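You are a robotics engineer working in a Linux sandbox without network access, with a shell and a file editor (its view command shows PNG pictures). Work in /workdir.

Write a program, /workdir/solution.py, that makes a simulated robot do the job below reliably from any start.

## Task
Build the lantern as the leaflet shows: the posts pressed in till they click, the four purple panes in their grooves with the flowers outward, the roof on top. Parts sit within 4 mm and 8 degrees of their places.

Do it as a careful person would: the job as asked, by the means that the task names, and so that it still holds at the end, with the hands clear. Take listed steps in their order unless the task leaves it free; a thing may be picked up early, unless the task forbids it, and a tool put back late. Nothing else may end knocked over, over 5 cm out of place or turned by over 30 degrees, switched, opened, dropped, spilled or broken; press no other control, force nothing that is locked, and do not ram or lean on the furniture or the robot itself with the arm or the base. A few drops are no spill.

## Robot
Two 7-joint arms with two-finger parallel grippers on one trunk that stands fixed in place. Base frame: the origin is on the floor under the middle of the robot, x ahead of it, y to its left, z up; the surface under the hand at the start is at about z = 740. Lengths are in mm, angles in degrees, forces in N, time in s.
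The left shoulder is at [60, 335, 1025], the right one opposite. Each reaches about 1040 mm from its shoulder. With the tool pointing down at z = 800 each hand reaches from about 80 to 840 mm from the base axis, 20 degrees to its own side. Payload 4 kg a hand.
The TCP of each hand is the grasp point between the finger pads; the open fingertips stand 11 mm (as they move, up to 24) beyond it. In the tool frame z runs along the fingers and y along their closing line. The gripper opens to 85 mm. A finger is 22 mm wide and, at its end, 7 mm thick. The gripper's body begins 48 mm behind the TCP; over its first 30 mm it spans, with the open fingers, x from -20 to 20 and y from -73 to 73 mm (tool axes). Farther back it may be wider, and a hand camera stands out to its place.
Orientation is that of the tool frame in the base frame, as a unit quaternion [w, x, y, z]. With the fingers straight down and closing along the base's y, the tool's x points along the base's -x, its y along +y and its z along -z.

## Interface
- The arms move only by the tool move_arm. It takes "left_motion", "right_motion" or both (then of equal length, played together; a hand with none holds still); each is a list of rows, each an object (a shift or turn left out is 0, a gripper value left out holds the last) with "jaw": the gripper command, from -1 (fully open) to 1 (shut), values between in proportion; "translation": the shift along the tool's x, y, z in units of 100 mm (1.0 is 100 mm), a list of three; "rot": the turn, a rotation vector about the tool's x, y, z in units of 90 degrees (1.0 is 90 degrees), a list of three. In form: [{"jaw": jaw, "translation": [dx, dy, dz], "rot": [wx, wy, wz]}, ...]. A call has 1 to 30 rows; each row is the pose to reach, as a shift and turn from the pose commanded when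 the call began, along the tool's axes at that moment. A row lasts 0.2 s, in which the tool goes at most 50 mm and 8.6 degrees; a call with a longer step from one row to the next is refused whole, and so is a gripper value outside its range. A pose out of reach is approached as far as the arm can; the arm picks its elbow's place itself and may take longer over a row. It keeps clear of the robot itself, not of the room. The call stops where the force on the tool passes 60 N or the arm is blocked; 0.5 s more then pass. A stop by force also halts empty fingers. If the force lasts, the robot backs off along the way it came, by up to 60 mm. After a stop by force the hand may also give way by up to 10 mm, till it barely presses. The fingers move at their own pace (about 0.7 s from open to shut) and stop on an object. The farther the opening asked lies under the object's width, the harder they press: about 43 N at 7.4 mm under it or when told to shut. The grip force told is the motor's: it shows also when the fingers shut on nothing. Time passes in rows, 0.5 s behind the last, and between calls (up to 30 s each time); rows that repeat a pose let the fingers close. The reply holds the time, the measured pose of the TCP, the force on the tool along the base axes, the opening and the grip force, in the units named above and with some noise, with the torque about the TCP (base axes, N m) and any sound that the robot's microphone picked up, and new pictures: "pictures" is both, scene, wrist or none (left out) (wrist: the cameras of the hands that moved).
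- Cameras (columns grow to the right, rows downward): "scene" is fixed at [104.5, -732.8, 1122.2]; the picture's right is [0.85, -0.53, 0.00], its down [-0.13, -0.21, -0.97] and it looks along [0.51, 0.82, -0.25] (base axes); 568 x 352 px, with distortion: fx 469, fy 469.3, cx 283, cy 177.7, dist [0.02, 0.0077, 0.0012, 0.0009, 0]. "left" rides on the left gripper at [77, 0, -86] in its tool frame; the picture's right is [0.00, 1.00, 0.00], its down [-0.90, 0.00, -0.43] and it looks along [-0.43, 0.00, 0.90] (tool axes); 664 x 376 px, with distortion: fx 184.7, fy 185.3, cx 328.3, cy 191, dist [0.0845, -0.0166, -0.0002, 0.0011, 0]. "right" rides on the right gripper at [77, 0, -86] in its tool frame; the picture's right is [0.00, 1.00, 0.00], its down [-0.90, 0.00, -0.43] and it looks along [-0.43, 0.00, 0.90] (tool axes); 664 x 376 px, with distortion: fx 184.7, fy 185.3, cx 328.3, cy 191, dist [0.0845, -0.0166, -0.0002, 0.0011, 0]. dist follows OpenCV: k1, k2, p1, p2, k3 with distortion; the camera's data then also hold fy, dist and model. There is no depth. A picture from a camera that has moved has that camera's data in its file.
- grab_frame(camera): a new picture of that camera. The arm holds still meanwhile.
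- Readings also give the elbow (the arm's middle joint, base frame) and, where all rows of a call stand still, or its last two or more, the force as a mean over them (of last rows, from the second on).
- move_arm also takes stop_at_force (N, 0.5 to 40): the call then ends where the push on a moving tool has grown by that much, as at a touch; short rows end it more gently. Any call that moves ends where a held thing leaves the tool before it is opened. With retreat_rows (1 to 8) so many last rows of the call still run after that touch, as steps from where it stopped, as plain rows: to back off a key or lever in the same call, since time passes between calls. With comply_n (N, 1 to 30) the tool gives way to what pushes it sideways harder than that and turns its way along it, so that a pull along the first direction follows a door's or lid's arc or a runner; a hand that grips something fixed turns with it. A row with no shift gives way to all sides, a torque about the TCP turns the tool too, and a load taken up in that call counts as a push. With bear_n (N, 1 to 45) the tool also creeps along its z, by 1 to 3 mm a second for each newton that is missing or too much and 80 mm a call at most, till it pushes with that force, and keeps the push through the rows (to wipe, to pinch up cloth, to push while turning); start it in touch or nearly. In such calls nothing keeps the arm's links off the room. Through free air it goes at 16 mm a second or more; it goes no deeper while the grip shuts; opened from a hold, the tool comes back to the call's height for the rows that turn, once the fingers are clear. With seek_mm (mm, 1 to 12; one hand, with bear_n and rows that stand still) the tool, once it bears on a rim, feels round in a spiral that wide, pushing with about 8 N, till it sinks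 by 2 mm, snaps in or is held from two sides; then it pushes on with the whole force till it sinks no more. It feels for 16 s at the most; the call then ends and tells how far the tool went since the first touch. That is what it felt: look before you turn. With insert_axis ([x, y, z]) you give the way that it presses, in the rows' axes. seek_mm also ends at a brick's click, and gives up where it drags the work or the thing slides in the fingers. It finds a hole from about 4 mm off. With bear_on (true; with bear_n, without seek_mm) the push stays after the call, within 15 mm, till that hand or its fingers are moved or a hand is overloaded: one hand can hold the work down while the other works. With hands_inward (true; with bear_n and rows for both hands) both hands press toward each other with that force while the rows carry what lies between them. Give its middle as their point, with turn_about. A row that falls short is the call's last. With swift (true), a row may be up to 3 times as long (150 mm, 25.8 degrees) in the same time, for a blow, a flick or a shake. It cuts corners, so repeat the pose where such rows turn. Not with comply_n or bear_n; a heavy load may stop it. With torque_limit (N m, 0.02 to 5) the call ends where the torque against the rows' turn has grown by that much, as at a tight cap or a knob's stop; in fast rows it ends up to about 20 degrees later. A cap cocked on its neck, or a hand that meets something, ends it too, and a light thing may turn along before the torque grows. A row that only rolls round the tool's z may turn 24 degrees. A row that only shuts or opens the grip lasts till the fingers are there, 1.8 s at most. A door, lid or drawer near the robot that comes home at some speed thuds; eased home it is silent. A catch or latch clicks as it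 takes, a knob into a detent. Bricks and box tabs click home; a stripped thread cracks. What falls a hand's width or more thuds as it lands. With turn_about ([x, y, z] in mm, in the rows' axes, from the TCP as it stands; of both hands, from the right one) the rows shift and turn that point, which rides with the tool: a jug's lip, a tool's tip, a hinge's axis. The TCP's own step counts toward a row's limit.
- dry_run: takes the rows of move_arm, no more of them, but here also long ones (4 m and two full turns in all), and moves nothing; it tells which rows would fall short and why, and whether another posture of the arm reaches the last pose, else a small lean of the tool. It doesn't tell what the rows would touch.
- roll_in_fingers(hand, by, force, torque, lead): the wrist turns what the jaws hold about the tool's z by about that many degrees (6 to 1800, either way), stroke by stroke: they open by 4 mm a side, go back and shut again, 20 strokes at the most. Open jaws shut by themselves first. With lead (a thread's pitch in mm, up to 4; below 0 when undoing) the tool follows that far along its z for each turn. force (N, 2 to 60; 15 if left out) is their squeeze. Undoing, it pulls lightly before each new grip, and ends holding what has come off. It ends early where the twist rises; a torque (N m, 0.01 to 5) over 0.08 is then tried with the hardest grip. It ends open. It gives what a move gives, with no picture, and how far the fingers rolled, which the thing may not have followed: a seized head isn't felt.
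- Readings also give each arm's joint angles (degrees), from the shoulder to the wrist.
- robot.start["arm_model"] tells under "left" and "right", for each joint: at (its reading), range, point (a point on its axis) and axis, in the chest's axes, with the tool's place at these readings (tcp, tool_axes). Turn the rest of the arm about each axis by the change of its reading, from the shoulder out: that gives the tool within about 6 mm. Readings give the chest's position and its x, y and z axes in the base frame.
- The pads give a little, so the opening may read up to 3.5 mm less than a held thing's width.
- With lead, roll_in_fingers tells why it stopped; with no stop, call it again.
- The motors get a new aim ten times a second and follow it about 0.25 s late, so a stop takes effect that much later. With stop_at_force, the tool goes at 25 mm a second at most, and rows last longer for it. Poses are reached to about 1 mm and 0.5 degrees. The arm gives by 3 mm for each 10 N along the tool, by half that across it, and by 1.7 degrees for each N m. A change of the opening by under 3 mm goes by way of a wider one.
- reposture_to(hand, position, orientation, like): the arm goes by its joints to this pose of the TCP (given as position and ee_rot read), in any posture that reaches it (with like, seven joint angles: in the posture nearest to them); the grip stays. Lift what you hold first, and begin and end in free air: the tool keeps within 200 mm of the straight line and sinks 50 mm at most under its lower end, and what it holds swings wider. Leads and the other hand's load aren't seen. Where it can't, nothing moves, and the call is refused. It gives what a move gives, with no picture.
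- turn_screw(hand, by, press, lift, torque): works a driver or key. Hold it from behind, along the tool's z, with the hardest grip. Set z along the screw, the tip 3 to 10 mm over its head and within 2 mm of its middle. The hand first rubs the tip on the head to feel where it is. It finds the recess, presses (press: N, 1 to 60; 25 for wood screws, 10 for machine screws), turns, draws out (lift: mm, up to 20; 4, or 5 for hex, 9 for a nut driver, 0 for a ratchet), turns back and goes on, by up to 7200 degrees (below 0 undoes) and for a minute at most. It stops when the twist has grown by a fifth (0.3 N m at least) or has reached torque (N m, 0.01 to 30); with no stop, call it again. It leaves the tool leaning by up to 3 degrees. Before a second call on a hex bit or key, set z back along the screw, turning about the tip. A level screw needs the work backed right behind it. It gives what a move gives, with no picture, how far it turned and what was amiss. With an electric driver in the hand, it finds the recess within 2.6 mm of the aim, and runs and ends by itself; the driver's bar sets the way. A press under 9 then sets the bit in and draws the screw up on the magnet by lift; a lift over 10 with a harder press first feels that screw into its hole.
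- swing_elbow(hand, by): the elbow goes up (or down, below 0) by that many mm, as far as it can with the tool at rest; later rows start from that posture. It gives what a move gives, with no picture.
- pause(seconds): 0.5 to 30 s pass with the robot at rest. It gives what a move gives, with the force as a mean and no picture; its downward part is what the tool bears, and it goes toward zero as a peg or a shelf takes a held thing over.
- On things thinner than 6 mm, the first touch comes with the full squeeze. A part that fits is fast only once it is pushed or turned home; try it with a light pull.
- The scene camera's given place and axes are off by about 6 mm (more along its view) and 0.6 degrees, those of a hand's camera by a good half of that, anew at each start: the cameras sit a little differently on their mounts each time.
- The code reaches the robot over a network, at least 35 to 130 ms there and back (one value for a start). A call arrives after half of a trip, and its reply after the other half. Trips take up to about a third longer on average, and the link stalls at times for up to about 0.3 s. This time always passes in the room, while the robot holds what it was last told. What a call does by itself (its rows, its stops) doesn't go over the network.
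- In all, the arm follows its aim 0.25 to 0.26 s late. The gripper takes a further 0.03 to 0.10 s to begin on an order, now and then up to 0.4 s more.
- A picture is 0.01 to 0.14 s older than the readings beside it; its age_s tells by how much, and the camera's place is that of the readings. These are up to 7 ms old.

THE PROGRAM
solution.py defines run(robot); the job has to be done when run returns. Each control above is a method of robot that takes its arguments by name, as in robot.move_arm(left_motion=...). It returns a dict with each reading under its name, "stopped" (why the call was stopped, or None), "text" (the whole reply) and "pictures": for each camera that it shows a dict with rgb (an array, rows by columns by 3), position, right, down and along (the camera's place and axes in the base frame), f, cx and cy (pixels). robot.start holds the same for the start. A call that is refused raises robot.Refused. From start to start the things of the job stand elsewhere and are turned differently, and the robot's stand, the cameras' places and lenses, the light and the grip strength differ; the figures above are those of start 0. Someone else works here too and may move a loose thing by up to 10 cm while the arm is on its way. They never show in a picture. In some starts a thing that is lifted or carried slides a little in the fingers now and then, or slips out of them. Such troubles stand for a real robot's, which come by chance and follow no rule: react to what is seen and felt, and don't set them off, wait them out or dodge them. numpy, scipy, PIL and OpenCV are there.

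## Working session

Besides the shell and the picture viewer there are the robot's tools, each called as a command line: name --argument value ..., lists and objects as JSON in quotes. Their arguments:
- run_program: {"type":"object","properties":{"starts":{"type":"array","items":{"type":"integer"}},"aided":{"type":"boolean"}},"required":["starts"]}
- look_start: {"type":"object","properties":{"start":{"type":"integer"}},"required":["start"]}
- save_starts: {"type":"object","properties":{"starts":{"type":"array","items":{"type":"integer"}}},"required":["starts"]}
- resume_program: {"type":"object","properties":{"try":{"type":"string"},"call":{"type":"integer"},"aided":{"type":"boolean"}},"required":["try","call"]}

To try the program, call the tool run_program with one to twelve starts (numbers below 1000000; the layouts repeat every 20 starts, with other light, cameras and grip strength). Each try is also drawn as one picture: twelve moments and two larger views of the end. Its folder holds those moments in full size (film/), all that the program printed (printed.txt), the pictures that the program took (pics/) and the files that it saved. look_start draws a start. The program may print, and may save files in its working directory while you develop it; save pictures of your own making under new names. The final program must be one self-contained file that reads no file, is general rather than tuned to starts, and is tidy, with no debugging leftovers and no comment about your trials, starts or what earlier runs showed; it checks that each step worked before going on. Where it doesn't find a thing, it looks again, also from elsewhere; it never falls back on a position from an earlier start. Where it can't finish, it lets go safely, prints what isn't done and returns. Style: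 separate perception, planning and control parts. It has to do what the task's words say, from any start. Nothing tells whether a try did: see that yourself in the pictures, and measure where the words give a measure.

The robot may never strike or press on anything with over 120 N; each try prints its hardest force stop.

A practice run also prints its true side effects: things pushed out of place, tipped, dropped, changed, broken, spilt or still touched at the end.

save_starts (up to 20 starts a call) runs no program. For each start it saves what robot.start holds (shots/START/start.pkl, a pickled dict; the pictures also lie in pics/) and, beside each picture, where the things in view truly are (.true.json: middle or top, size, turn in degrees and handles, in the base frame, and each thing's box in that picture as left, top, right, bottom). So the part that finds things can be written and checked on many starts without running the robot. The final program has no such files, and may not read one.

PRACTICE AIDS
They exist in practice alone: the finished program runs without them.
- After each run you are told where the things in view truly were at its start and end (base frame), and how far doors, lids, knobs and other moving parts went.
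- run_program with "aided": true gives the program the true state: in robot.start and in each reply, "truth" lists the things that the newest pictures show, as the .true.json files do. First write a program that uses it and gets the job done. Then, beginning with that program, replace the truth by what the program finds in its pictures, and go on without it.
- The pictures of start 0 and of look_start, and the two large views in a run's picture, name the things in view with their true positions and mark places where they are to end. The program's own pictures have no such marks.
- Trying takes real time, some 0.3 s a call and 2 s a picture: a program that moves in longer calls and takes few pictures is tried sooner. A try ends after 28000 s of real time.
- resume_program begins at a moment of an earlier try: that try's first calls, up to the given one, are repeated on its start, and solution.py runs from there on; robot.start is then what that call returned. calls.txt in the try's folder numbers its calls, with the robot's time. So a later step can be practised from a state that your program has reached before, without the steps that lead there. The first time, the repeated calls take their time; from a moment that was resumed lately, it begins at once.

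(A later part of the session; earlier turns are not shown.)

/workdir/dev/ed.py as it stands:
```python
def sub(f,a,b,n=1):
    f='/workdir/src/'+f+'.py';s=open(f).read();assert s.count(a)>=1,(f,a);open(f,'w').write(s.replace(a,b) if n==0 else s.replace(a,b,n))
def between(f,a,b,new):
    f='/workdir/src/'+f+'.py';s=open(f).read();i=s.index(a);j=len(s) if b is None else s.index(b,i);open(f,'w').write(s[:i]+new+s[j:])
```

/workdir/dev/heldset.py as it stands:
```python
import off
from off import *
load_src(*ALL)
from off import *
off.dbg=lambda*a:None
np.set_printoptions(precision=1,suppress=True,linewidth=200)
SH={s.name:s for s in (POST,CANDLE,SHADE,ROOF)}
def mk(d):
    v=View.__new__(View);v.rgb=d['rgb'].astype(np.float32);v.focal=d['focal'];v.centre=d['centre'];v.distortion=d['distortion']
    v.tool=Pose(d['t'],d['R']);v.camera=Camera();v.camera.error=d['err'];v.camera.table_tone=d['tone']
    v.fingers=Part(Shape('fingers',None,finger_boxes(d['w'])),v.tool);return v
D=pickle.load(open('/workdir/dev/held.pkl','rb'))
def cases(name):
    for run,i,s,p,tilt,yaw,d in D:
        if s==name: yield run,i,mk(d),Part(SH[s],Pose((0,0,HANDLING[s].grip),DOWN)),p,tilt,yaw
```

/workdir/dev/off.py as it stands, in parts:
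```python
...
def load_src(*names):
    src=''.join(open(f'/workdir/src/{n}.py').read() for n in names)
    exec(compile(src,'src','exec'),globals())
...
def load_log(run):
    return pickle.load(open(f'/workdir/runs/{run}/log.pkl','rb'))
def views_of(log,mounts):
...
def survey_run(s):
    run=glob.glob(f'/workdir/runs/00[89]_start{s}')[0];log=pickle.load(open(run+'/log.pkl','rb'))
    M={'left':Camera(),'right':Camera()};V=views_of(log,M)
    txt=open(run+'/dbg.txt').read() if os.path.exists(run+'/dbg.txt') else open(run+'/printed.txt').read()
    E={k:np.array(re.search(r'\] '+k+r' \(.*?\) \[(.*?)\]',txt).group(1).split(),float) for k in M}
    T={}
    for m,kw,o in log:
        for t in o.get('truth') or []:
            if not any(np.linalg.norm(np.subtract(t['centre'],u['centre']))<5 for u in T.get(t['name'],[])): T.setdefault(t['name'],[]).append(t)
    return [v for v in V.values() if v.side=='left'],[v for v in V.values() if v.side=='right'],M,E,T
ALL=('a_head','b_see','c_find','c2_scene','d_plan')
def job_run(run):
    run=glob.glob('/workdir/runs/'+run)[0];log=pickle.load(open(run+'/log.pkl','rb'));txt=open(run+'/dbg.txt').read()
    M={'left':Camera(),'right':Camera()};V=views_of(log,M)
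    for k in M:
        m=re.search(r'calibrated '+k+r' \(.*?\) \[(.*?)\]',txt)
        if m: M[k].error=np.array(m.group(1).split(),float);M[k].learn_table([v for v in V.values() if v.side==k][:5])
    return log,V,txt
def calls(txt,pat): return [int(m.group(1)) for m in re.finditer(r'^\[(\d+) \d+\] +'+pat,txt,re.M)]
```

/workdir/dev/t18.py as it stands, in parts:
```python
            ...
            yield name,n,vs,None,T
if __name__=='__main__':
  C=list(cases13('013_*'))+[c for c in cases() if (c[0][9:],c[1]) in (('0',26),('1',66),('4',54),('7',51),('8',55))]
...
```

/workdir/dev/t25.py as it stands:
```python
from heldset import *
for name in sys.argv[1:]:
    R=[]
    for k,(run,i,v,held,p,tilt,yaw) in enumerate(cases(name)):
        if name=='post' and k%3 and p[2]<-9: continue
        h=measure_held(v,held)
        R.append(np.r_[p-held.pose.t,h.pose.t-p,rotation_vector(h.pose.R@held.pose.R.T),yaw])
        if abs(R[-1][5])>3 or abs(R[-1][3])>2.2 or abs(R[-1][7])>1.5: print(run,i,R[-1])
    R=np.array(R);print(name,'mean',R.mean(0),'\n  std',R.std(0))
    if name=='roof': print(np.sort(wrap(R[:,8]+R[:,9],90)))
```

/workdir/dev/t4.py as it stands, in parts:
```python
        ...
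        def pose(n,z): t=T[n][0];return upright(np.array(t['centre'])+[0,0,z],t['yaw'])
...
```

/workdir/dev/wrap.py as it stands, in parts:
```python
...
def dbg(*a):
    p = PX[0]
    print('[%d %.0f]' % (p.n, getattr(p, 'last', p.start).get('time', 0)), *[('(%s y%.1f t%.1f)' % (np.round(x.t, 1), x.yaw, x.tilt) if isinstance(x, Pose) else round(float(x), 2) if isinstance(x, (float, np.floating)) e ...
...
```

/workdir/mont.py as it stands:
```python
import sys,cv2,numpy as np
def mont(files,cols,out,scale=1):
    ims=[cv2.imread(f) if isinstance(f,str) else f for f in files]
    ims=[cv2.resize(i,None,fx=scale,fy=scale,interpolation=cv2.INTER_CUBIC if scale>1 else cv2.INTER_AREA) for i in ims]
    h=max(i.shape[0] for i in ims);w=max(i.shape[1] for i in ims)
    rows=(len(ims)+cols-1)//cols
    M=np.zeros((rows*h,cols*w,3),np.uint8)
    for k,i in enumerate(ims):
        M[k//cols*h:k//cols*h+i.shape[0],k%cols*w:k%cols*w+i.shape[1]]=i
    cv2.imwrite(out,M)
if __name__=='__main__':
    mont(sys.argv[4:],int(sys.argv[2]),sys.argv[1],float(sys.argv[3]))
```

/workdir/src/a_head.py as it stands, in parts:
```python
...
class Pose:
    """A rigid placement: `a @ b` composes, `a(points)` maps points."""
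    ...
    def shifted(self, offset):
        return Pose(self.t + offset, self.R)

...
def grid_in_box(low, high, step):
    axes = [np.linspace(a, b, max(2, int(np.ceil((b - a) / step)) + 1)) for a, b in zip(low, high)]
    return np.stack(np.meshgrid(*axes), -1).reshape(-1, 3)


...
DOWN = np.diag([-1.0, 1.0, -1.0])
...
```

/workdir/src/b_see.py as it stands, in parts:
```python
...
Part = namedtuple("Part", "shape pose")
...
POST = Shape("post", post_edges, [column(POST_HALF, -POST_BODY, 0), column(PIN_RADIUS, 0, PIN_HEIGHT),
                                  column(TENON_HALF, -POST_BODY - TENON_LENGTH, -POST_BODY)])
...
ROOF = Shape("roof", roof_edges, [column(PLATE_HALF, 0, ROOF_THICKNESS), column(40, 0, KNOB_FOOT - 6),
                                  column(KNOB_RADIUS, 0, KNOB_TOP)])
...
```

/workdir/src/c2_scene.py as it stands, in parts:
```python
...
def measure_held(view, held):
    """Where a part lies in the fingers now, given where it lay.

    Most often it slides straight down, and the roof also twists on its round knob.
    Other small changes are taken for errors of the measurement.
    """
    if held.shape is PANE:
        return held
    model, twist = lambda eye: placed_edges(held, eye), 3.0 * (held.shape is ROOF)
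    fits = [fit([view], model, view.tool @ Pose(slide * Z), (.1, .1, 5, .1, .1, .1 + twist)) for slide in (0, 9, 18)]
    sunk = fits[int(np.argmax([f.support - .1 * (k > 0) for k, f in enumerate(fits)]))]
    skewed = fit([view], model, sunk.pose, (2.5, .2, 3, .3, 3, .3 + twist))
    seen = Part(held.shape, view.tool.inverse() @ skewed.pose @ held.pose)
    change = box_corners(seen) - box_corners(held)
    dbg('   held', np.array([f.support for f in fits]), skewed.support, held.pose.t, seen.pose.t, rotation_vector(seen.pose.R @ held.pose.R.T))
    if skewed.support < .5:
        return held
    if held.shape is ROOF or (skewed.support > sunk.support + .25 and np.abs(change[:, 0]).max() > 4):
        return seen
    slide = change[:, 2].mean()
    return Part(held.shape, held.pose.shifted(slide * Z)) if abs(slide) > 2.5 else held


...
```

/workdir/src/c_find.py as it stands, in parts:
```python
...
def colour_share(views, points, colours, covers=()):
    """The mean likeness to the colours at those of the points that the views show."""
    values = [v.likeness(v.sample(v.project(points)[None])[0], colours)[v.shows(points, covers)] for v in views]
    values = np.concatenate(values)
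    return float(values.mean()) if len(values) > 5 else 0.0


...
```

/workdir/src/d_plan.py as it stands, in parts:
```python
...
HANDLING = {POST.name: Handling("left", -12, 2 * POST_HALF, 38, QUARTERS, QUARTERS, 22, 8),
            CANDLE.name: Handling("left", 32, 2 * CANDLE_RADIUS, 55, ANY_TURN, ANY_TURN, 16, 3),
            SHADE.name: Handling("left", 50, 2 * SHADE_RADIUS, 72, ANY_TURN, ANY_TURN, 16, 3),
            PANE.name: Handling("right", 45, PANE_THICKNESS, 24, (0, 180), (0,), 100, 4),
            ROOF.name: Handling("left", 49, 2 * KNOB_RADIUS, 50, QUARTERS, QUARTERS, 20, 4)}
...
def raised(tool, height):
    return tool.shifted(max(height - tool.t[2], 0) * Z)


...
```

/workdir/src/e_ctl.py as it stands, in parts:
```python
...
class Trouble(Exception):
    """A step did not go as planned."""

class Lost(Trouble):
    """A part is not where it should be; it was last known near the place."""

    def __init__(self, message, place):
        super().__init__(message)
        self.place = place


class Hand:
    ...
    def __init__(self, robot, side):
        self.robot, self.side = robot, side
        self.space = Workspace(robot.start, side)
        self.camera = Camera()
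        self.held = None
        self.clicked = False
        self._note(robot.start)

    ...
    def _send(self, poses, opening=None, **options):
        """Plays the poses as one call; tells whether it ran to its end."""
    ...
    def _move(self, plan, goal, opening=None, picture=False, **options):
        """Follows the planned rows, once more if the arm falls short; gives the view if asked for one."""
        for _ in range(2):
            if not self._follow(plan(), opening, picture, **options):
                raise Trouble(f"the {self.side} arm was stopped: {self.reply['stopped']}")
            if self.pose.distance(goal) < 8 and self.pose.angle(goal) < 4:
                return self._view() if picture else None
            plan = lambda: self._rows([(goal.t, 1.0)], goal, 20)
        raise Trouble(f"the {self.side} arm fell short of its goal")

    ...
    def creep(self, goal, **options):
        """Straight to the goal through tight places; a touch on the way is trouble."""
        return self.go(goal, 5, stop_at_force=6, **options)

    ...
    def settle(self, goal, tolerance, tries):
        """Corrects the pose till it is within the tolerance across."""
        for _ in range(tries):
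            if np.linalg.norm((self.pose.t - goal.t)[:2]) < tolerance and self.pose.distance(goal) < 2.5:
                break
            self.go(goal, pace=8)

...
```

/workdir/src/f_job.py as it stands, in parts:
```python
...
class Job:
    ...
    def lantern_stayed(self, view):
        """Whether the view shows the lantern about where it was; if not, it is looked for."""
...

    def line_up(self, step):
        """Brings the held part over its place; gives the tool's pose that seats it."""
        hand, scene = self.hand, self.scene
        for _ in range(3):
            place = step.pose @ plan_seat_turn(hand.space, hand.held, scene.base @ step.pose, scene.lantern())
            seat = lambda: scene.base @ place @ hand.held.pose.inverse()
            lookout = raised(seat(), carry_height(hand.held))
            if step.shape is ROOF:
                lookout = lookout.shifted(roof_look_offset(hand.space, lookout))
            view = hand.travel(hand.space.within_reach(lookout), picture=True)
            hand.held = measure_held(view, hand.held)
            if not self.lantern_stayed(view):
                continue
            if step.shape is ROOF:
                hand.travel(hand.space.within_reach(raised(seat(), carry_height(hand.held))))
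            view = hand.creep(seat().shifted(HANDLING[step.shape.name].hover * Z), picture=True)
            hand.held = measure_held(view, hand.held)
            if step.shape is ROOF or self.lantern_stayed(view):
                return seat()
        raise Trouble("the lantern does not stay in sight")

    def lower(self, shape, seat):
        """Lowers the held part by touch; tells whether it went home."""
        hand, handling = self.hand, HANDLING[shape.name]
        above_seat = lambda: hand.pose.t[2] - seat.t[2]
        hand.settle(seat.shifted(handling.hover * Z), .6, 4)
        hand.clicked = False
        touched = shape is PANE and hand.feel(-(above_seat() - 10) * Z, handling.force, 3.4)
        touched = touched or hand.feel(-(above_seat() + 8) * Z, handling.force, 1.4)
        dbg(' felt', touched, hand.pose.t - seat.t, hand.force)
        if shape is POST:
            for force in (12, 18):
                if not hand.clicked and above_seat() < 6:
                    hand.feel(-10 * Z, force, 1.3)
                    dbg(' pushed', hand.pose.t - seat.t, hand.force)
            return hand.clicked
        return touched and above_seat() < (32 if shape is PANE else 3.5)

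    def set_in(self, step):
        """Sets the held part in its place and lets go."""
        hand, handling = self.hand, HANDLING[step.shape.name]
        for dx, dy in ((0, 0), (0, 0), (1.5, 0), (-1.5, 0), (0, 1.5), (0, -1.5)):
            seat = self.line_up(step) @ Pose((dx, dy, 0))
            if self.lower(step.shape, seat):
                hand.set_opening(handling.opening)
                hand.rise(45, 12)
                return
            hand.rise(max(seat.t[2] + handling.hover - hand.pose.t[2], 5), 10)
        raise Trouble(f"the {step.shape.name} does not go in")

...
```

View /workdir/v/a.png

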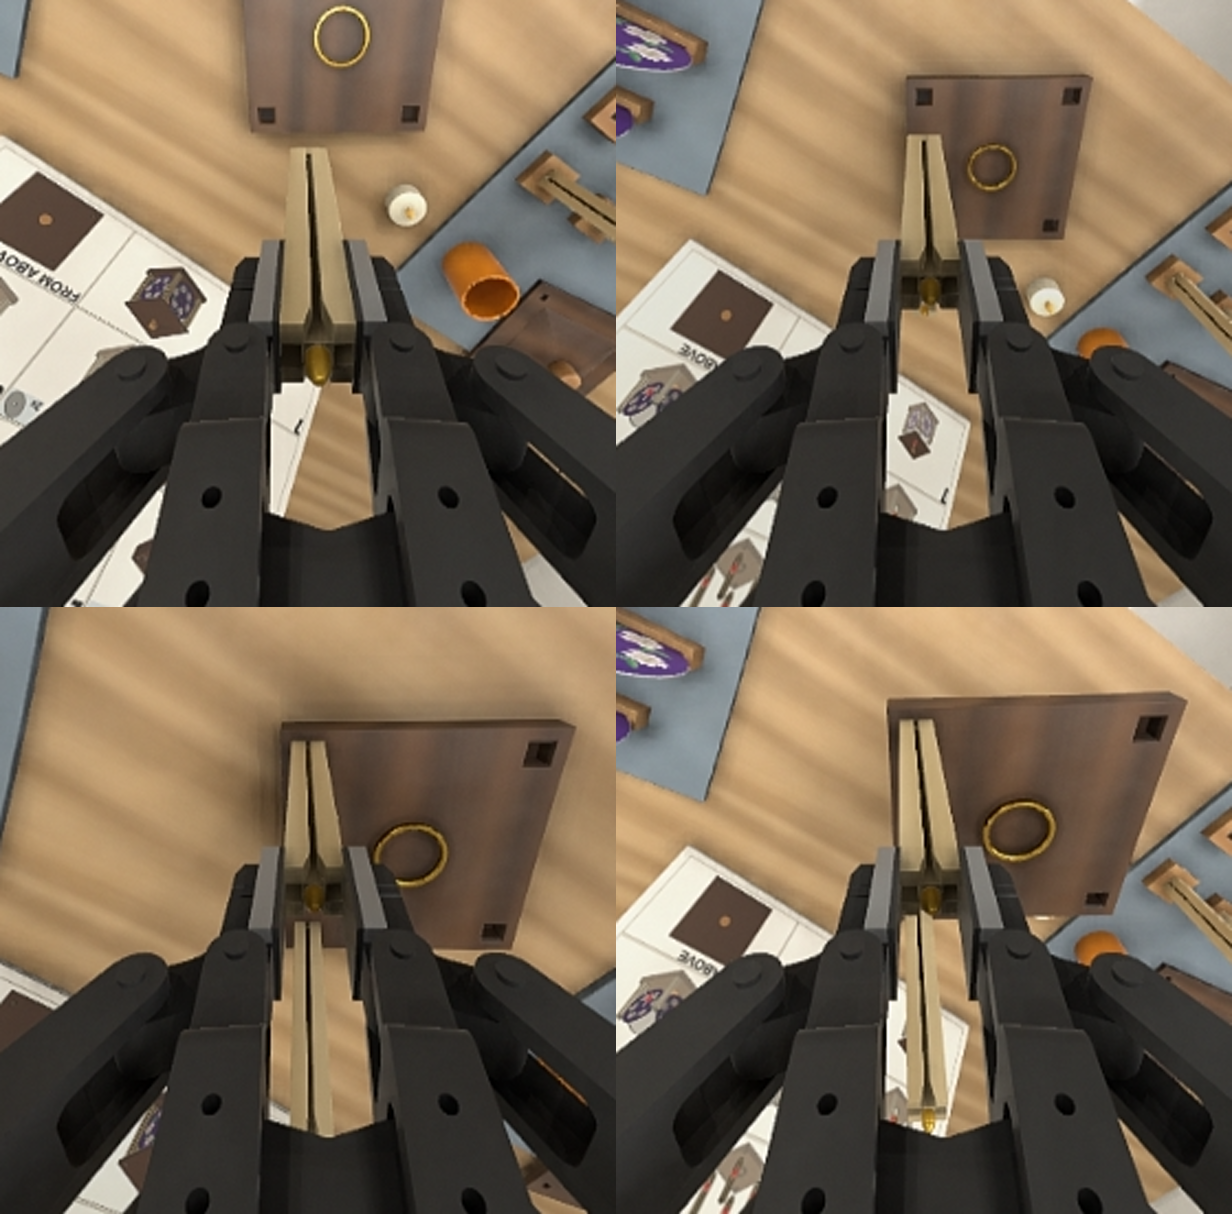

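```bash
cd /workdir/dev; cat > dropstat.py <<'EOF'
from off import *
import off
load_src(*ALL); from off import *
off.dbg=lambda*a:None
np.set_printoptions(precision=1,suppress=True,linewidth=200)
def drop_cases(pat):
    for run in sorted(glob.glob('/workdir/runs/'+pat),key=lambda r:(r.split('_')[0],int(r.split('start')[1]))):
        name=run.split('/')[-1];txt=open(run+'/dbg.txt').read()
        D=re.findall(r'\[(\d+) \d+\] DROP (\w+) \(\[(.*?)\].*\) (\d+) (\d+)',txt)
        if not D: continue
        log,V,txt=job_run(name);prev=[]
        for (n,shape,pos,k,tot),m in zip(D,calls(txt,'LOOKED')):
            vs=[V[i] for i in sorted(V) if int(n)<i<=m][-3:];T=[]
            for v in vs:
                for t in v.truth or []:
                    if not any(u['name']==t['name'] and np.linalg.norm(np.subtract(t['centre'],u['centre']))<1.5 for u in T): T.append(t)
            own=[t for t in T if shape in t['name'] and not (shape=='pane' and t['centre'][2]==812 and t['tilt']==90)]
            new=[t for t in own if not any(np.linalg.norm(np.subtract(t['centre'],u['centre']))<2.5 for u in prev)]
            prev=own
            yield name,m,shape,np.array(pos.split(),float),int(k),int(tot),vs,T,new,txt
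if __name__=='__main__':
    ims=[]
    for name,m,shape,pos,k,tot,vs,T,new,txt in drop_cases(sys.argv[1]):
        print(name,m,shape,pos[:2],k,tot,[(t['centre'],t['tilt']) for t in new])
        im=np.ascontiguousarray(vs[1].rgb[10:290,150:500,::-1].astype(np.uint8));cv2.putText(im,f'{name[9:]}:{m}',(5,20),0,.7,(255,0,0),2);ims.append(im)
    mont(ims[:24],4,'/workdir/v/a.png',1);
    if len(ims)>24: mont(ims[24:],4,'/workdir/v/b.png',1)
EOF
python3 dropstat.py '018_*'
```

```text
018_start0 135 pane [ 498.1 -110.3] 14 35 [([448.0, -81.0, 750.0], 9), ([542.0, -297.0, 754.0], 0)]
018_start0 145 pane [ 551.1 -133.7] 12 23 [([531.0, -160.0, 760.0], 169), ([577.0, -249.0, 812.0], 87)]
018_start0 155 pane [509.6  19.7] 8 12 [([526.0, -161.0, 761.0], 168), ([236.0, -133.0, 29.0], 151), ([640.0, -284.0, 812.0], 87)]
018_start0 165 pane [511.3 -61.3] 8 12 [([443.0, -83.0, 750.0], 9), ([497.0, -154.0, 752.0], 177), ([647.0, -166.0, 747.0], 7)]
018_start1 133 pane [ 369.  -109.7] 13 33 [([472.0, -109.0, 745.0], 176), ([435.0, -286.0, 754.0], 0)]
018_start1 146 pane [ 391.4 -154.7] 9 21 [([481.0, -101.0, 745.0], 176), ([290.0, -19.0, 24.0], 156)]
018_start1 158 pane [337.3  75.8] 12 13 [([359.0, 39.0, 819.0], 0)]
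018_start1 168 pane [301.8  -8. ] 10 13 [([177.0, -279.0, 1.0], 0)]
018_start3 141 pane [528. -67.] 9 25 [([443.0, -7.0, 753.0], 12), ([612.0, -202.0, 754.0], 0)]
018_start3 151 pane [557.3 -26. ] 18 37 [([602.0, -2.0, 752.0], 11)]
018_start3 161 pane [470.8  24. ] 10 12 [([438.0, -11.0, 752.0], 11), ([425.0, -52.0, 749.0], 8)]
018_start3 172 pane [463.3 114.3] 14 14 [([464.0, 117.0, 818.0], 89)]
018_start4 140 pane [ 544.6 -131.4] 15 28 [([541.0, -125.0, 798.0], 104), ([595.0, -335.0, 754.0], 0)]
018_start4 150 pane [ 537.6 -106.4] 8 16 [([543.0, -149.0, 789.0], 126), ([537.0, -170.0, 787.0], 140)]
018_start4 160 pane [ 573.7 -200.5] 7 17 [([542.0, -342.0, 769.0], 180)]
018_start4 171 pane [ 522.9 -117.3] 8 14 [([543.0, -173.0, 787.0], 141), ([426.0, -229.0, 746.0], 174)]
018_start5 116 pane [ 523.7 -210.4] 12 31 [([559.0, -196.0, 754.0], 5), ([606.0, -367.0, 754.0], 0)]
018_start5 126 pane [ 544.4 -131.7] 16 19 [([562.0, -210.0, 746.0], 5), ([560.0, -169.0, 756.0], 7)]
018_start5 136 pane [520.  -73.1] 9 14 [([563.0, -167.0, 757.0], 173)]
018_start5 146 pane [ 538.2 -179.2] 7 13 [([544.0, -228.0, 756.0], 176)]
018_start6 132 pane [426.6 -71.2] 18 33 [([478.0, -123.0, 754.0], 5), ([467.0, -286.0, 754.0], 0)]
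018_start6 143 pane [ 441. -171.] 8 21 [([428.0, -155.0, 754.0], 5), ([496.0, -234.0, 812.0], 87)]
018_start6 155 pane [387.2  60.7] 12 12 [([337.0, 141.0, 741.0], 0), ([568.0, -265.0, 812.0], 87)]
018_start6 170 pane [420.  -90.5] 7 12 [([428.0, -174.0, 765.0], 174), ([472.0, -286.0, 754.0], 0)]
018_start7 123 pane [499.7 -14.2] 17 26 [([415.0, -66.0, 746.0], 5), ([530.0, -229.0, 754.0], 0)]
018_start7 133 pane [490.5 131. ] 16 19 [([335.0, 205.0, 753.0], 168)]
018_start7 143 pane [448.7   8.9] 11 14 [([481.0, -22.0, 799.0], 81)]
018_start7 153 pane [407.1  90.5] 13 14 [([421.0, 83.0, 798.0], 44)]
018_start8 175 pane [539.4 -95.1] 15 30 [([532.0, -138.0, 778.0], 141), ([519.0, -247.0, 812.0], 93), ([592.0, -208.0, 812.0], 87), ([568.0, -260.0, 754.0], 0)]
018_start8 186 pane [ 543.5 -166.9] 7 18 [([524.0, -151.0, 760.0], 164), ([512.0, -154.0, 760.0], 16), ([662.0, -229.0, 812.0], 87)]
018_start8 197 pane [559.4   8.9] 10 15 [([573.0, -12.0, 819.0], 180)]
018_start8 211 pane [497.3 -18.6] 10 10 [([495.0, -15.0, 818.0], 90)]
018_start9 122 pane [383.3 -69. ] 10 32 [([296.0, -195.0, 758.0], 17), ([414.0, -184.0, 812.0], 87), ([458.0, -198.0, 754.0], 0)]
018_start9 132 pane [446.1 -47.9] 11 20 [([441.0, 81.0, 1.0], 180), ([482.0, -142.0, 812.0], 87), ([555.0, -163.0, 812.0], 87)]
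018_start9 143 pane [430.3  74.4] 8 13 [([505.0, -27.0, 754.0], 175), ([463.0, -197.0, 754.0], 0)]
018_start9 160 pane [375.6  50.8] 9 10 [([274.0, 19.0, 741.0], 180)]
018_start10 132 pane [ 538.8 -121. ] 10 24 [([469.0, -134.0, 741.0], 180), ([617.0, -331.0, 754.0], 0)]
018_start10 142 pane [ 569.2 -153.7] 10 21 [([550.0, -161.0, 746.0], 176)]
018_start10 152 pane [496.6  90.9] 12 14 [([828.0, 495.0, 749.0], 172)]
018_start10 163 pane [546.5 -92.6] 8 14 [([554.0, -152.0, 745.0], 176), ([570.0, -148.0, 746.0], 176), ([617.0, -331.0, 754.0], 0)]
018_start11 134 pane [527.6 -90.6] 13 34 [([597.0, -74.0, 750.0], 9), ([602.0, -268.0, 754.0], 0)]
018_start11 144 pane [562.  -25.2] 18 22 [([599.0, -76.0, 750.0], 9), ([590.0, -71.0, 752.0], 9)]
018_start11 154 pane [496.   98.5] 13 13 [([497.0, 99.0, 818.0], 89)]
018_start11 165 pane [474.8   9.6] 10 13 [([604.0, -76.0, 741.0], 0), ([608.0, -77.0, 742.0], 0), ([530.0, -90.0, 789.0], 126)]
```

View /workdir/v/a.png

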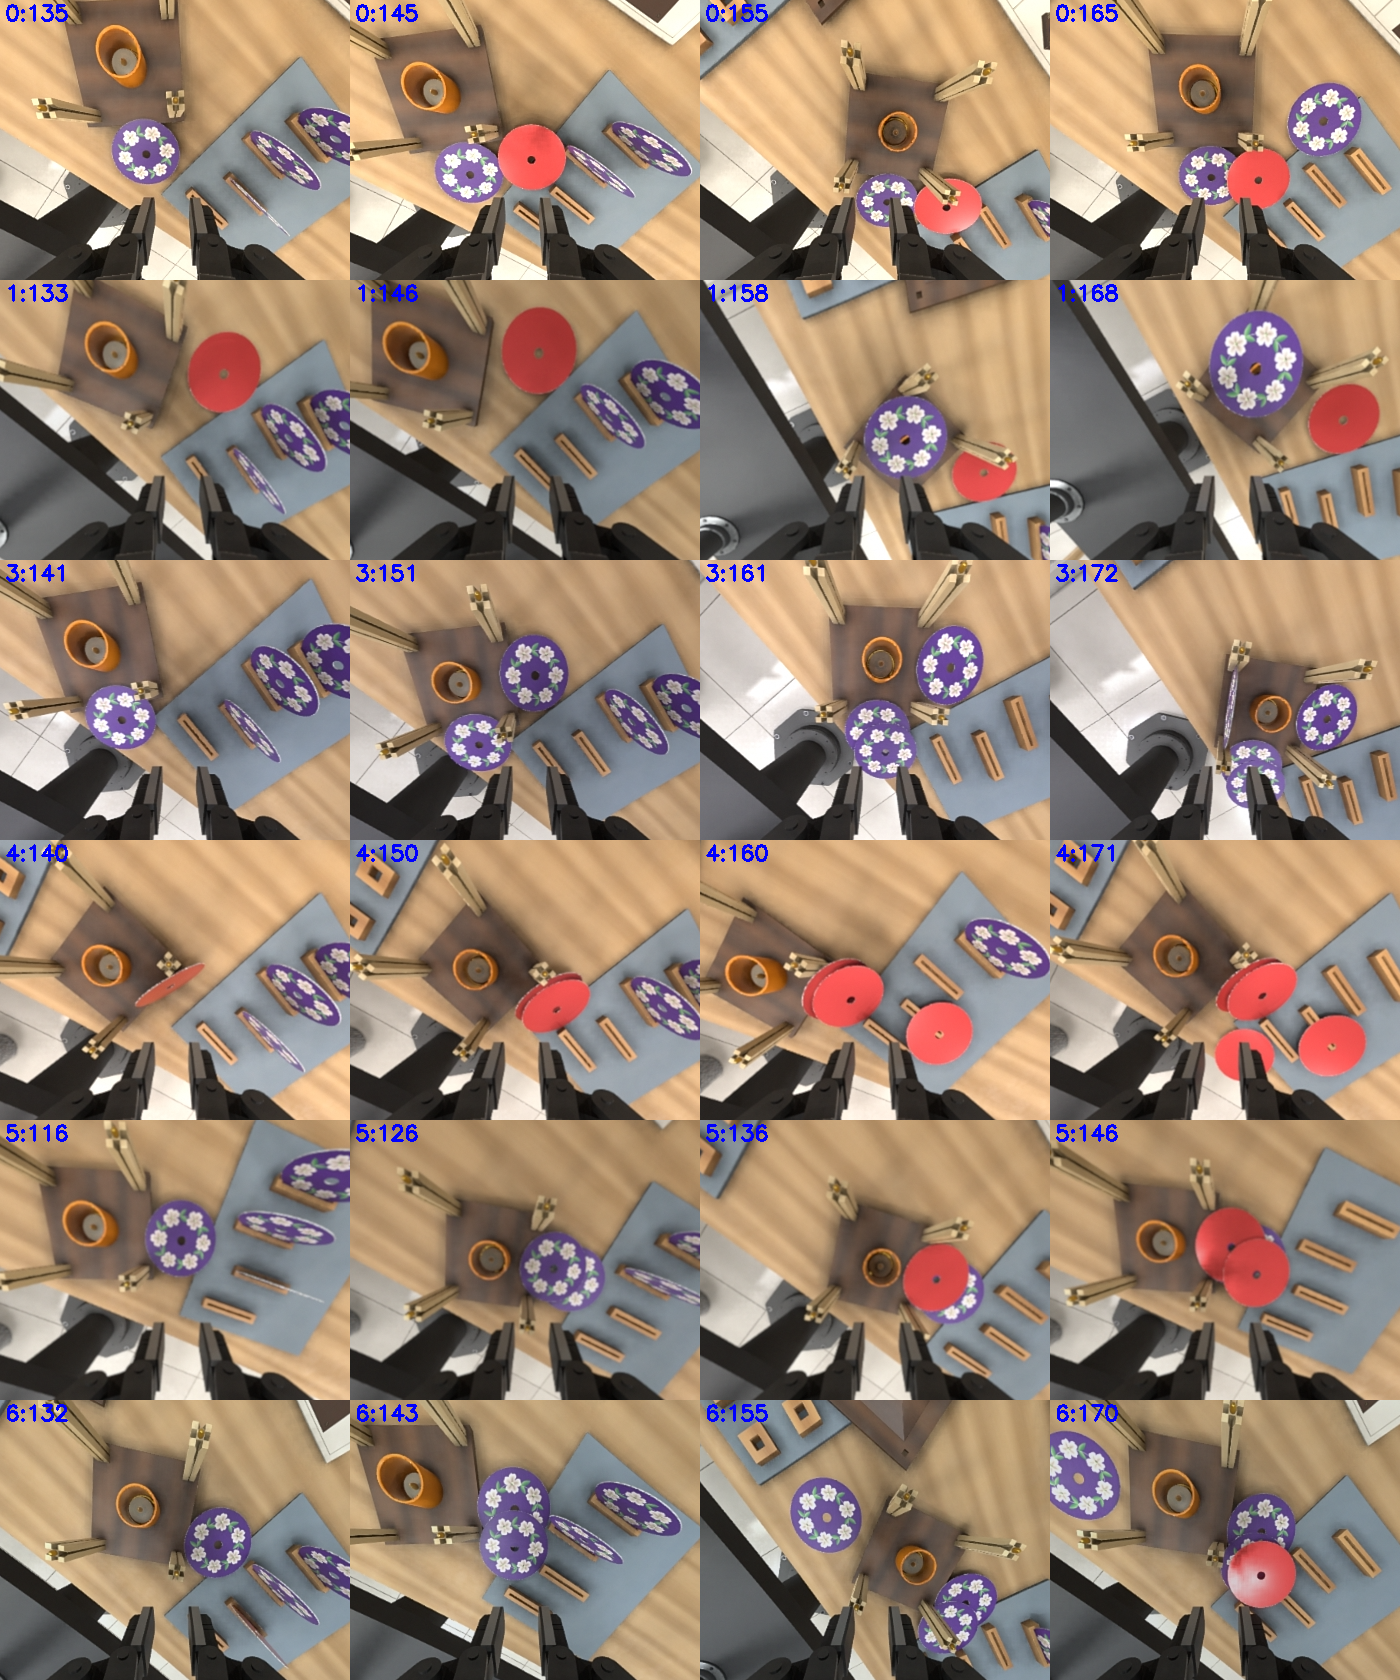

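```bash
cd /workdir/dev; cat > e1.py <<'EOF'
from ed import *
sub('c2_scene','for slide in (0, 9, 18)]','for slide in (0, 9, 18, 27)]')
sub('e_ctl','''class Lost(Trouble):''','''class Stopped(Trouble):
    """A move ended early, at a touch."""


class Lost(Trouble):''')
sub('e_ctl','''raise Trouble(f"the {self.side} arm was stopped: {self.reply['stopped']}")''','''raise Stopped(f"the {self.side} hand touched something")''')
sub('f_job','''    def line_up(self, step):
        """Brings the held part over its place; gives the tool's pose that seats it."""''','''    def line_up(self, step, hover):
        """Brings the held part that high over its place; gives the tool's pose that seats it."""''')
sub('f_job','''            view = hand.creep(seat().shifted(HANDLING[step.shape.name].hover * Z), picture=True)
            hand.held = measure_held(view, hand.held)
            if step.shape is ROOF or self.lantern_stayed(view):
                return seat()''','''            view = hand.creep(seat().shifted(hover * Z), picture=True)
            hand.held = measure_held(view, hand.held)
            if step.shape is ROOF or self.lantern_stayed(view):
                hand.settle(seat().shifted(hover * Z), .6, 4)
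                return seat()''')
EOF
sed -n '/def line_up/,/def check/p' ../src/f_job.py | head -5; python3 - <<'EOF'
import re
s=open('/workdir/src/f_job.py').read()
print(s.count('hand.clicked'))
EOF
```

```text
    def line_up(self, step):
        """Brings the held part over its place; gives the tool's pose that seats it."""
        hand, scene = self.hand, self.scene
        for _ in range(3):
            place = step.pose @ plan_seat_turn(hand.space, hand.held, scene.base @ step.pose, scene.lantern())
3
```

```bash
cd /workdir/dev; cat > e1.py <<'EOF'
from ed import *
sub('c2_scene','for slide in (0, 9, 18)]','for slide in (0, 9, 18, 27)]')
sub('e_ctl','''class Lost(Trouble):''','''class Stopped(Trouble):
    """A move ended early, at a touch."""


class Lost(Trouble):''')
sub('e_ctl','''raise Trouble(f"the {self.side} arm was stopped: {self.reply['stopped']}")''','''raise Stopped(f"the {self.side} hand touched something")''')
sub('e_ctl','''        self.held = None
        self._send([self.pose] * 3, opening)''','''        self.held, self.clicked = None, False
        self._send([self.pose] * 3, opening)''')
sub('f_job','''        """Brings the held part over its place; gives the tool's pose that seats it."""
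        hand, scene = self.hand, self.scene
''','''        """Brings the held part over its place; gives the tool's pose that seats it.

        A part that has slid in the fingers may touch early, and a post may even click in.
        """
        hand, scene, hover = self.hand, self.scene, HANDLING[step.shape.name].hover
''')
sub('f_job','''            view = hand.creep(seat().shifted(HANDLING[step.shape.name].hover * Z), picture=True)
            hand.held = measure_held(view, hand.held)
            if step.shape is ROOF or self.lantern_stayed(view):
                return seat()
        raise Trouble("the lantern does not stay in sight")''','''            try:
                view = hand.creep(seat().shifted(hover * Z), picture=True)
                hand.held = measure_held(view, hand.held)
                if hand.clicked or step.shape is ROOF or self.lantern_stayed(view):
                    return seat()
            except Stopped:
                if hand.clicked:
                    return seat()
                hover += 25
        raise Trouble(f"the {step.shape.name} could not be lined up")''')
sub('f_job','''        hand.settle(seat.shifted(handling.hover * Z), .6, 4)
        hand.clicked = False
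''','''        hand.settle(raised(seat.shifted(handling.hover * Z), hand.pose.t[2]), .6, 4)
''')
sub('f_job','if self.lower(step.shape, seat):','if hand.clicked or self.lower(step.shape, seat):')
EOF
python3 e1.py; cd ..; grep -h "heard" runs/01[4-8]*/dbg.txt | sed 's/.*heard: //; s/stopped.*//' | sort | uniq -c; for f in runs/01[5-6]*/dbg.txt; do grep -c snap $f; done | sort | uniq -c
cd dev; cat > t26.py <<'EOF'
from heldset import *
off.dbg=lambda*a:print(*[x for x in a if not isinstance(x,Pose)])
np.set_printoptions(precision=2)
log,V,txt=job_run('018_start2')
for i in (41,56,58,60):
    print(i,measure_held(V[i],Part(POST,Pose((0,0,-12),DOWN))).pose.t)
EOF
python3 t26.py; timeout 500 python3 t25.py post candle shade roof
```

```text
    165 snap 
     46 thud 
      1 thud, thud 
      1 3
     17 4
   held [0.85 0.85 0.7  0.55] 0.8588235294117647 [  0.   0. -12.] [  0.03   0.25 -12.31] [0.07 0.05 0.05]
41 [  0.   0. -12.]
   held [0.77 0.84 0.82 0.9 ] 0.8712871287128713 [  0.   0. -12.] [-1.02  0.13 14.85] [ 0.04 -0.17  0.04]
56 [ 0.    0.   14.85]
   held [0.75 0.82 0.89 0.9 ] 0.9108910891089109 [  0.   0. -12.] [-0.73  0.13 14.48] [ 0.08 -0.17  0.03]
58 [ 0.    0.   14.48]
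   held [0.49 0.53 0.43 0.41] 0.7471264367816092 [  0.   0. -12.] [  1.2   -0.03 -12.57] [ 0.87  0.57 -0.07]
60 [  0.   0. -12.]
011_start52 31 [ 0.7  0.6  2.4 -0.7 -0.6 -5.7  0.   0.   0.  -0.1]
011_start57 68 [ 0.7 -0.2  0.7 -0.7  0.2  3.7  0.   0.   0.  -0. ]
014_start61 66 [ 1.4  0.3 -1.4 -1.4 -0.3  4.4  0.   0.   0.   0.4]
014_start63 68 [ 2.7 -0.1  0.3 -2.7  0.1 -3.5  0.   0.   0.   0.1]
014_start64 86 [ 1.4 -0.3 -0.6 -1.4  0.3  3.7  0.   0.   0.  -0.3]
015_start62 74 [ 1.  -0.4 -0.5 -1.   0.4  3.6  0.   0.   0.   0.1]
015_start63 84 [-0.5  0.4  8.8  0.5 -0.4 -4.7  0.   0.   0.  -0.1]
015_start63 86 [-0.3  0.   9.5  0.3 -0.  -4.9  0.   0.   0.  -0.1]
015_start68 54 [ 1.1  0.1  0.7 -1.1 -0.1  3.5  0.   0.   0.  -0.1]
015_start76 74 [ 0.7  0.   3.  -0.7 -0.   5.5  0.   0.   0.  -0.1]
015_start77 38 [ 0.  -0.3  3.4 -0.   0.3 -3.4  0.   0.   0.  -0.4]
015_start77 40 [-0.  -0.1  3.8  0.   0.1 -3.8  0.   0.   0.   0.1]
post mean [ 0.5  0.1  1.2 -0.5 -0.1 -0.1  0.   0.   0.  -0. ] 
  std [0.6 0.3 1.7 0.6 0.3 1.8 0.  0.  0.  0.4]
014_start58 88 [  1.    0.1  -0.2  -1.   -0.1   3.2   0.    0.    0.  -32.1]
015_start69 86 [ 2.8  0.   0.  -2.8 -0.  -0.   0.   0.   0.  43.2]
015_start69 88 [ 2.8 -0.6 -0.4 -2.8  0.6  0.4  0.   0.   0.  43.7]
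015_start72 92 [ 2.2  0.1 -0.4 -2.2 -0.1  0.4  0.   0.   0.  17.2]
candle mean [ 0.7  0.   0.3 -0.7 -0.  -0.2  0.   0.   0.  -0.2] 
  std [ 0.8  0.3  1.   0.8  0.3  1.1  0.   0.   0.  23.3]
011_start56 104 [ 1.1  0.3 -0.5 -1.1 -0.3  3.3  0.   0.   0.  26.8]
015_start77 114 [ 0.8 -0.2  0.3 -0.8  0.2  3.   0.   0.   0.  -6.1]
shade mean [-0.1  0.   2.1  0.1 -0.  -0.2  0.   0.   0.  -3.2] 
  std [ 0.7  0.3  3.6  0.7  0.3  0.8  0.   0.   0.  23.3]
roof mean [ 0.2 -0.1  2.  -0.2  0.1 -0.9 -0.1  0.  -1.5  1.6] 
  std [1.  0.3 2.1 0.4 0.4 0.5 0.2 0.3 2.5 2.7]
[-0.6 -0.5 -0.4 -0.4 -0.4 -0.4 -0.4 -0.4 -0.3 -0.3 -0.3 -0.3 -0.3 -0.3 -0.2 -0.2 -0.2 -0.2 -0.2 -0.2 -0.2 -0.2 -0.2 -0.2 -0.1 -0.1 -0.1 -0.1 -0.1 -0.1 -0.1 -0.1 -0.1 -0.1 -0.1 -0.  -0.  -0.   0.
  0.   0.   0.1  0.1  0.1  0.1  0.1  0.1  0.1  0.2  0.2  0.2  0.2  0.2  0.2  0.2  0.2  0.2  0.2  0.2  0.3  0.3  0.3  0.3  0.3  0.3  0.3  0.3  0.3  0.4  0.4  0.4  0.4  0.4  0.4  0.4  0.4  0.4  0.4
  0.4  0.4  0.4  0.4  0.4  0.5  0.5  0.5  0.5  0.5  0.5  0.5  0.6  0.6  0.6  0.6  0.6  0.6  0.7  0.8  0.8  0.8]
```

```bash
cd /workdir/dev; cat > t26.py <<'EOF'
from heldset import *
np.set_printoptions(precision=2)
log,V,txt=job_run('018_start2')
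H=Part(POST,Pose((0,0,-12),DOWN))
def row(v):
    return np.array([colour_share([v],(v.tool@Pose(s*Z)@H.pose)(grid_in_box((-1,-1,3),(1,1,7),2)),'brass') for s in range(0,31,3)])
for i in (41,56,58,60): print(i,row(V[i]))
for k,(run,i,v,held,p,tilt,yaw) in enumerate(cases('post')):
    if k%12==0 or p[2]>-9: print(run,i,round(p[2]+12,1),row(v))
EOF
python3 t26.py
```

```text
41 [0.92 1.   0.82 0.17 0.   0.   0.   0.   0.   0.   0.  ]
56 [0.   0.   0.   0.   0.   0.08 0.25 0.66 0.36 0.3  0.25]
58 [0.   0.   0.   0.   0.   0.   0.   0.08 0.18 0.12 0.1 ]
60 [0.   0.   0.   0.   0.   0.   0.05 0.32 0.38 0.31 0.27]
011_start46 31 0.4 [0.92 0.82 0.41 0.06 0.   0.   0.   0.   0.   0.   0.  ]
011_start47 60 0.9 [0.84 0.99 0.59 0.14 0.   0.   0.   0.   0.   0.   0.  ]
011_start49 30 1.9 [0.75 1.   0.83 0.5  0.   0.   0.   0.05 0.14 0.31 0.12]
011_start50 64 0.6 [0.79 0.8  0.32 0.11 0.   0.   0.   0.   0.   0.   0.  ]
011_start52 31 2.4 [0.72 0.57 0.39 0.09 0.   0.   0.   0.   0.   0.   0.  ]
011_start53 58 1.9 [0.75 1.   0.73 0.44 0.   0.   0.   0.   0.   0.   0.  ]
011_start56 30 1.6 [0.8  0.56 0.14 0.   0.   0.   0.   0.   0.   0.   0.  ]
011_start57 68 0.7 [0.63 0.57 0.21 0.   0.   0.   0.   0.   0.   0.   0.  ]
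014_start45 30 4.2 [0.5  0.83 0.98 0.8  0.22 0.   0.   0.   0.   0.   0.  ]
014_start45 32 3.2 [0.5  0.92 0.98 0.79 0.48 0.   0.   0.   0.   0.   0.  ]
014_start53 30 2.6 [0.75 1.   0.81 0.4  0.03 0.   0.   0.   0.   0.   0.  ]
014_start53 48 4.7 [0.33 0.83 1.   0.83 0.23 0.   0.   0.   0.   0.   0.  ]
014_start53 50 4.4 [0.5  0.92 0.99 0.79 0.32 0.   0.   0.   0.   0.   0.  ]
014_start55 59 0.4 [1.   0.97 0.72 0.15 0.   0.   0.   0.   0.   0.   0.  ]
014_start59 30 0.4 [0.85 0.7  0.23 0.04 0.   0.   0.   0.   0.   0.   0.  ]
014_start60 62 0.8 [0.98 0.9  0.45 0.12 0.   0.   0.   0.   0.   0.   0.  ]
014_start62 38 0.1 [0.83 0.83 0.49 0.08 0.   0.   0.   0.   0.   0.   0.  ]
014_start63 68 0.3 [0.72 0.92 0.77 0.47 0.   0.   0.   0.   0.   0.   0.  ]
014_start64 86 -0.6 [0.87 0.62 0.16 0.   0.   0.   0.   0.   0.   0.   0.  ]
014_start66 44 -0.5 [0.98 0.97 0.68 0.13 0.   0.   0.   0.   0.   0.   0.  ]
015_start60 72 -0.0 [0.94 0.79 0.47 0.06 0.   0.   0.   0.   0.   0.   0.  ]
015_start62 59 3.2 [0.5  1.   1.   0.83 0.17 0.   0.   0.   0.   0.   0.  ]
015_start62 61 3.5 [0.5  1.   1.   0.83 0.17 0.   0.   0.   0.   0.   0.  ]
015_start63 54 1.0 [1.   0.93 0.5  0.11 0.   0.   0.   0.   0.   0.   0.  ]
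015_start63 84 8.8 [0.   0.17 0.64 1.   0.86 0.59 0.06 0.   0.   0.   0.  ]
015_start63 86 9.5 [0.   0.17 0.55 1.   0.86 0.45 0.1  0.   0.   0.   0.  ]
015_start67 78 0.9 [0.86 0.69 0.3  0.   0.   0.   0.   0.   0.   0.   0.  ]
015_start69 44 0.6 [0.92 1.   0.59 0.17 0.   0.   0.   0.   0.   0.   0.  ]
015_start70 83 0.3 [0.85 0.67 0.28 0.   0.   0.   0.   0.   0.   0.   0.  ]
015_start72 46 1.1 [0.92 0.85 0.55 0.08 0.   0.   0.   0.   0.   0.   0.  ]
015_start74 33 3.8 [0.5  1.   1.   0.83 0.17 0.   0.   0.   0.   0.   0.  ]
015_start74 46 5.6 [0.02 0.65 0.52 0.28 0.05 0.   0.   0.   0.   0.   0.  ]
015_start74 48 5.3 [0.5  0.82 0.92 0.71 0.35 0.   0.   0.   0.   0.   0.  ]
015_start74 75 0.5 [1.   0.82 0.54 0.06 0.   0.   0.   0.   0.   0.   0.  ]
015_start76 74 3.0 [0.5  0.83 1.   0.83 0.2  0.   0.   0.   0.   0.   0.  ]
015_start76 76 3.3 [0.5  0.83 1.   0.83 0.39 0.   0.   0.   0.   0.   0.  ]
015_start77 38 3.4 [0.62 1.   0.96 0.45 0.14 0.   0.   0.   0.   0.   0.  ]
015_start77 40 3.8 [0.59 1.   0.97 0.67 0.15 0.   0.   0.   0.   0.   0.01]
015_start77 53 1.5 [0.99 1.   0.81 0.17 0.   0.   0.   0.01 0.   0.04 0.03]
```

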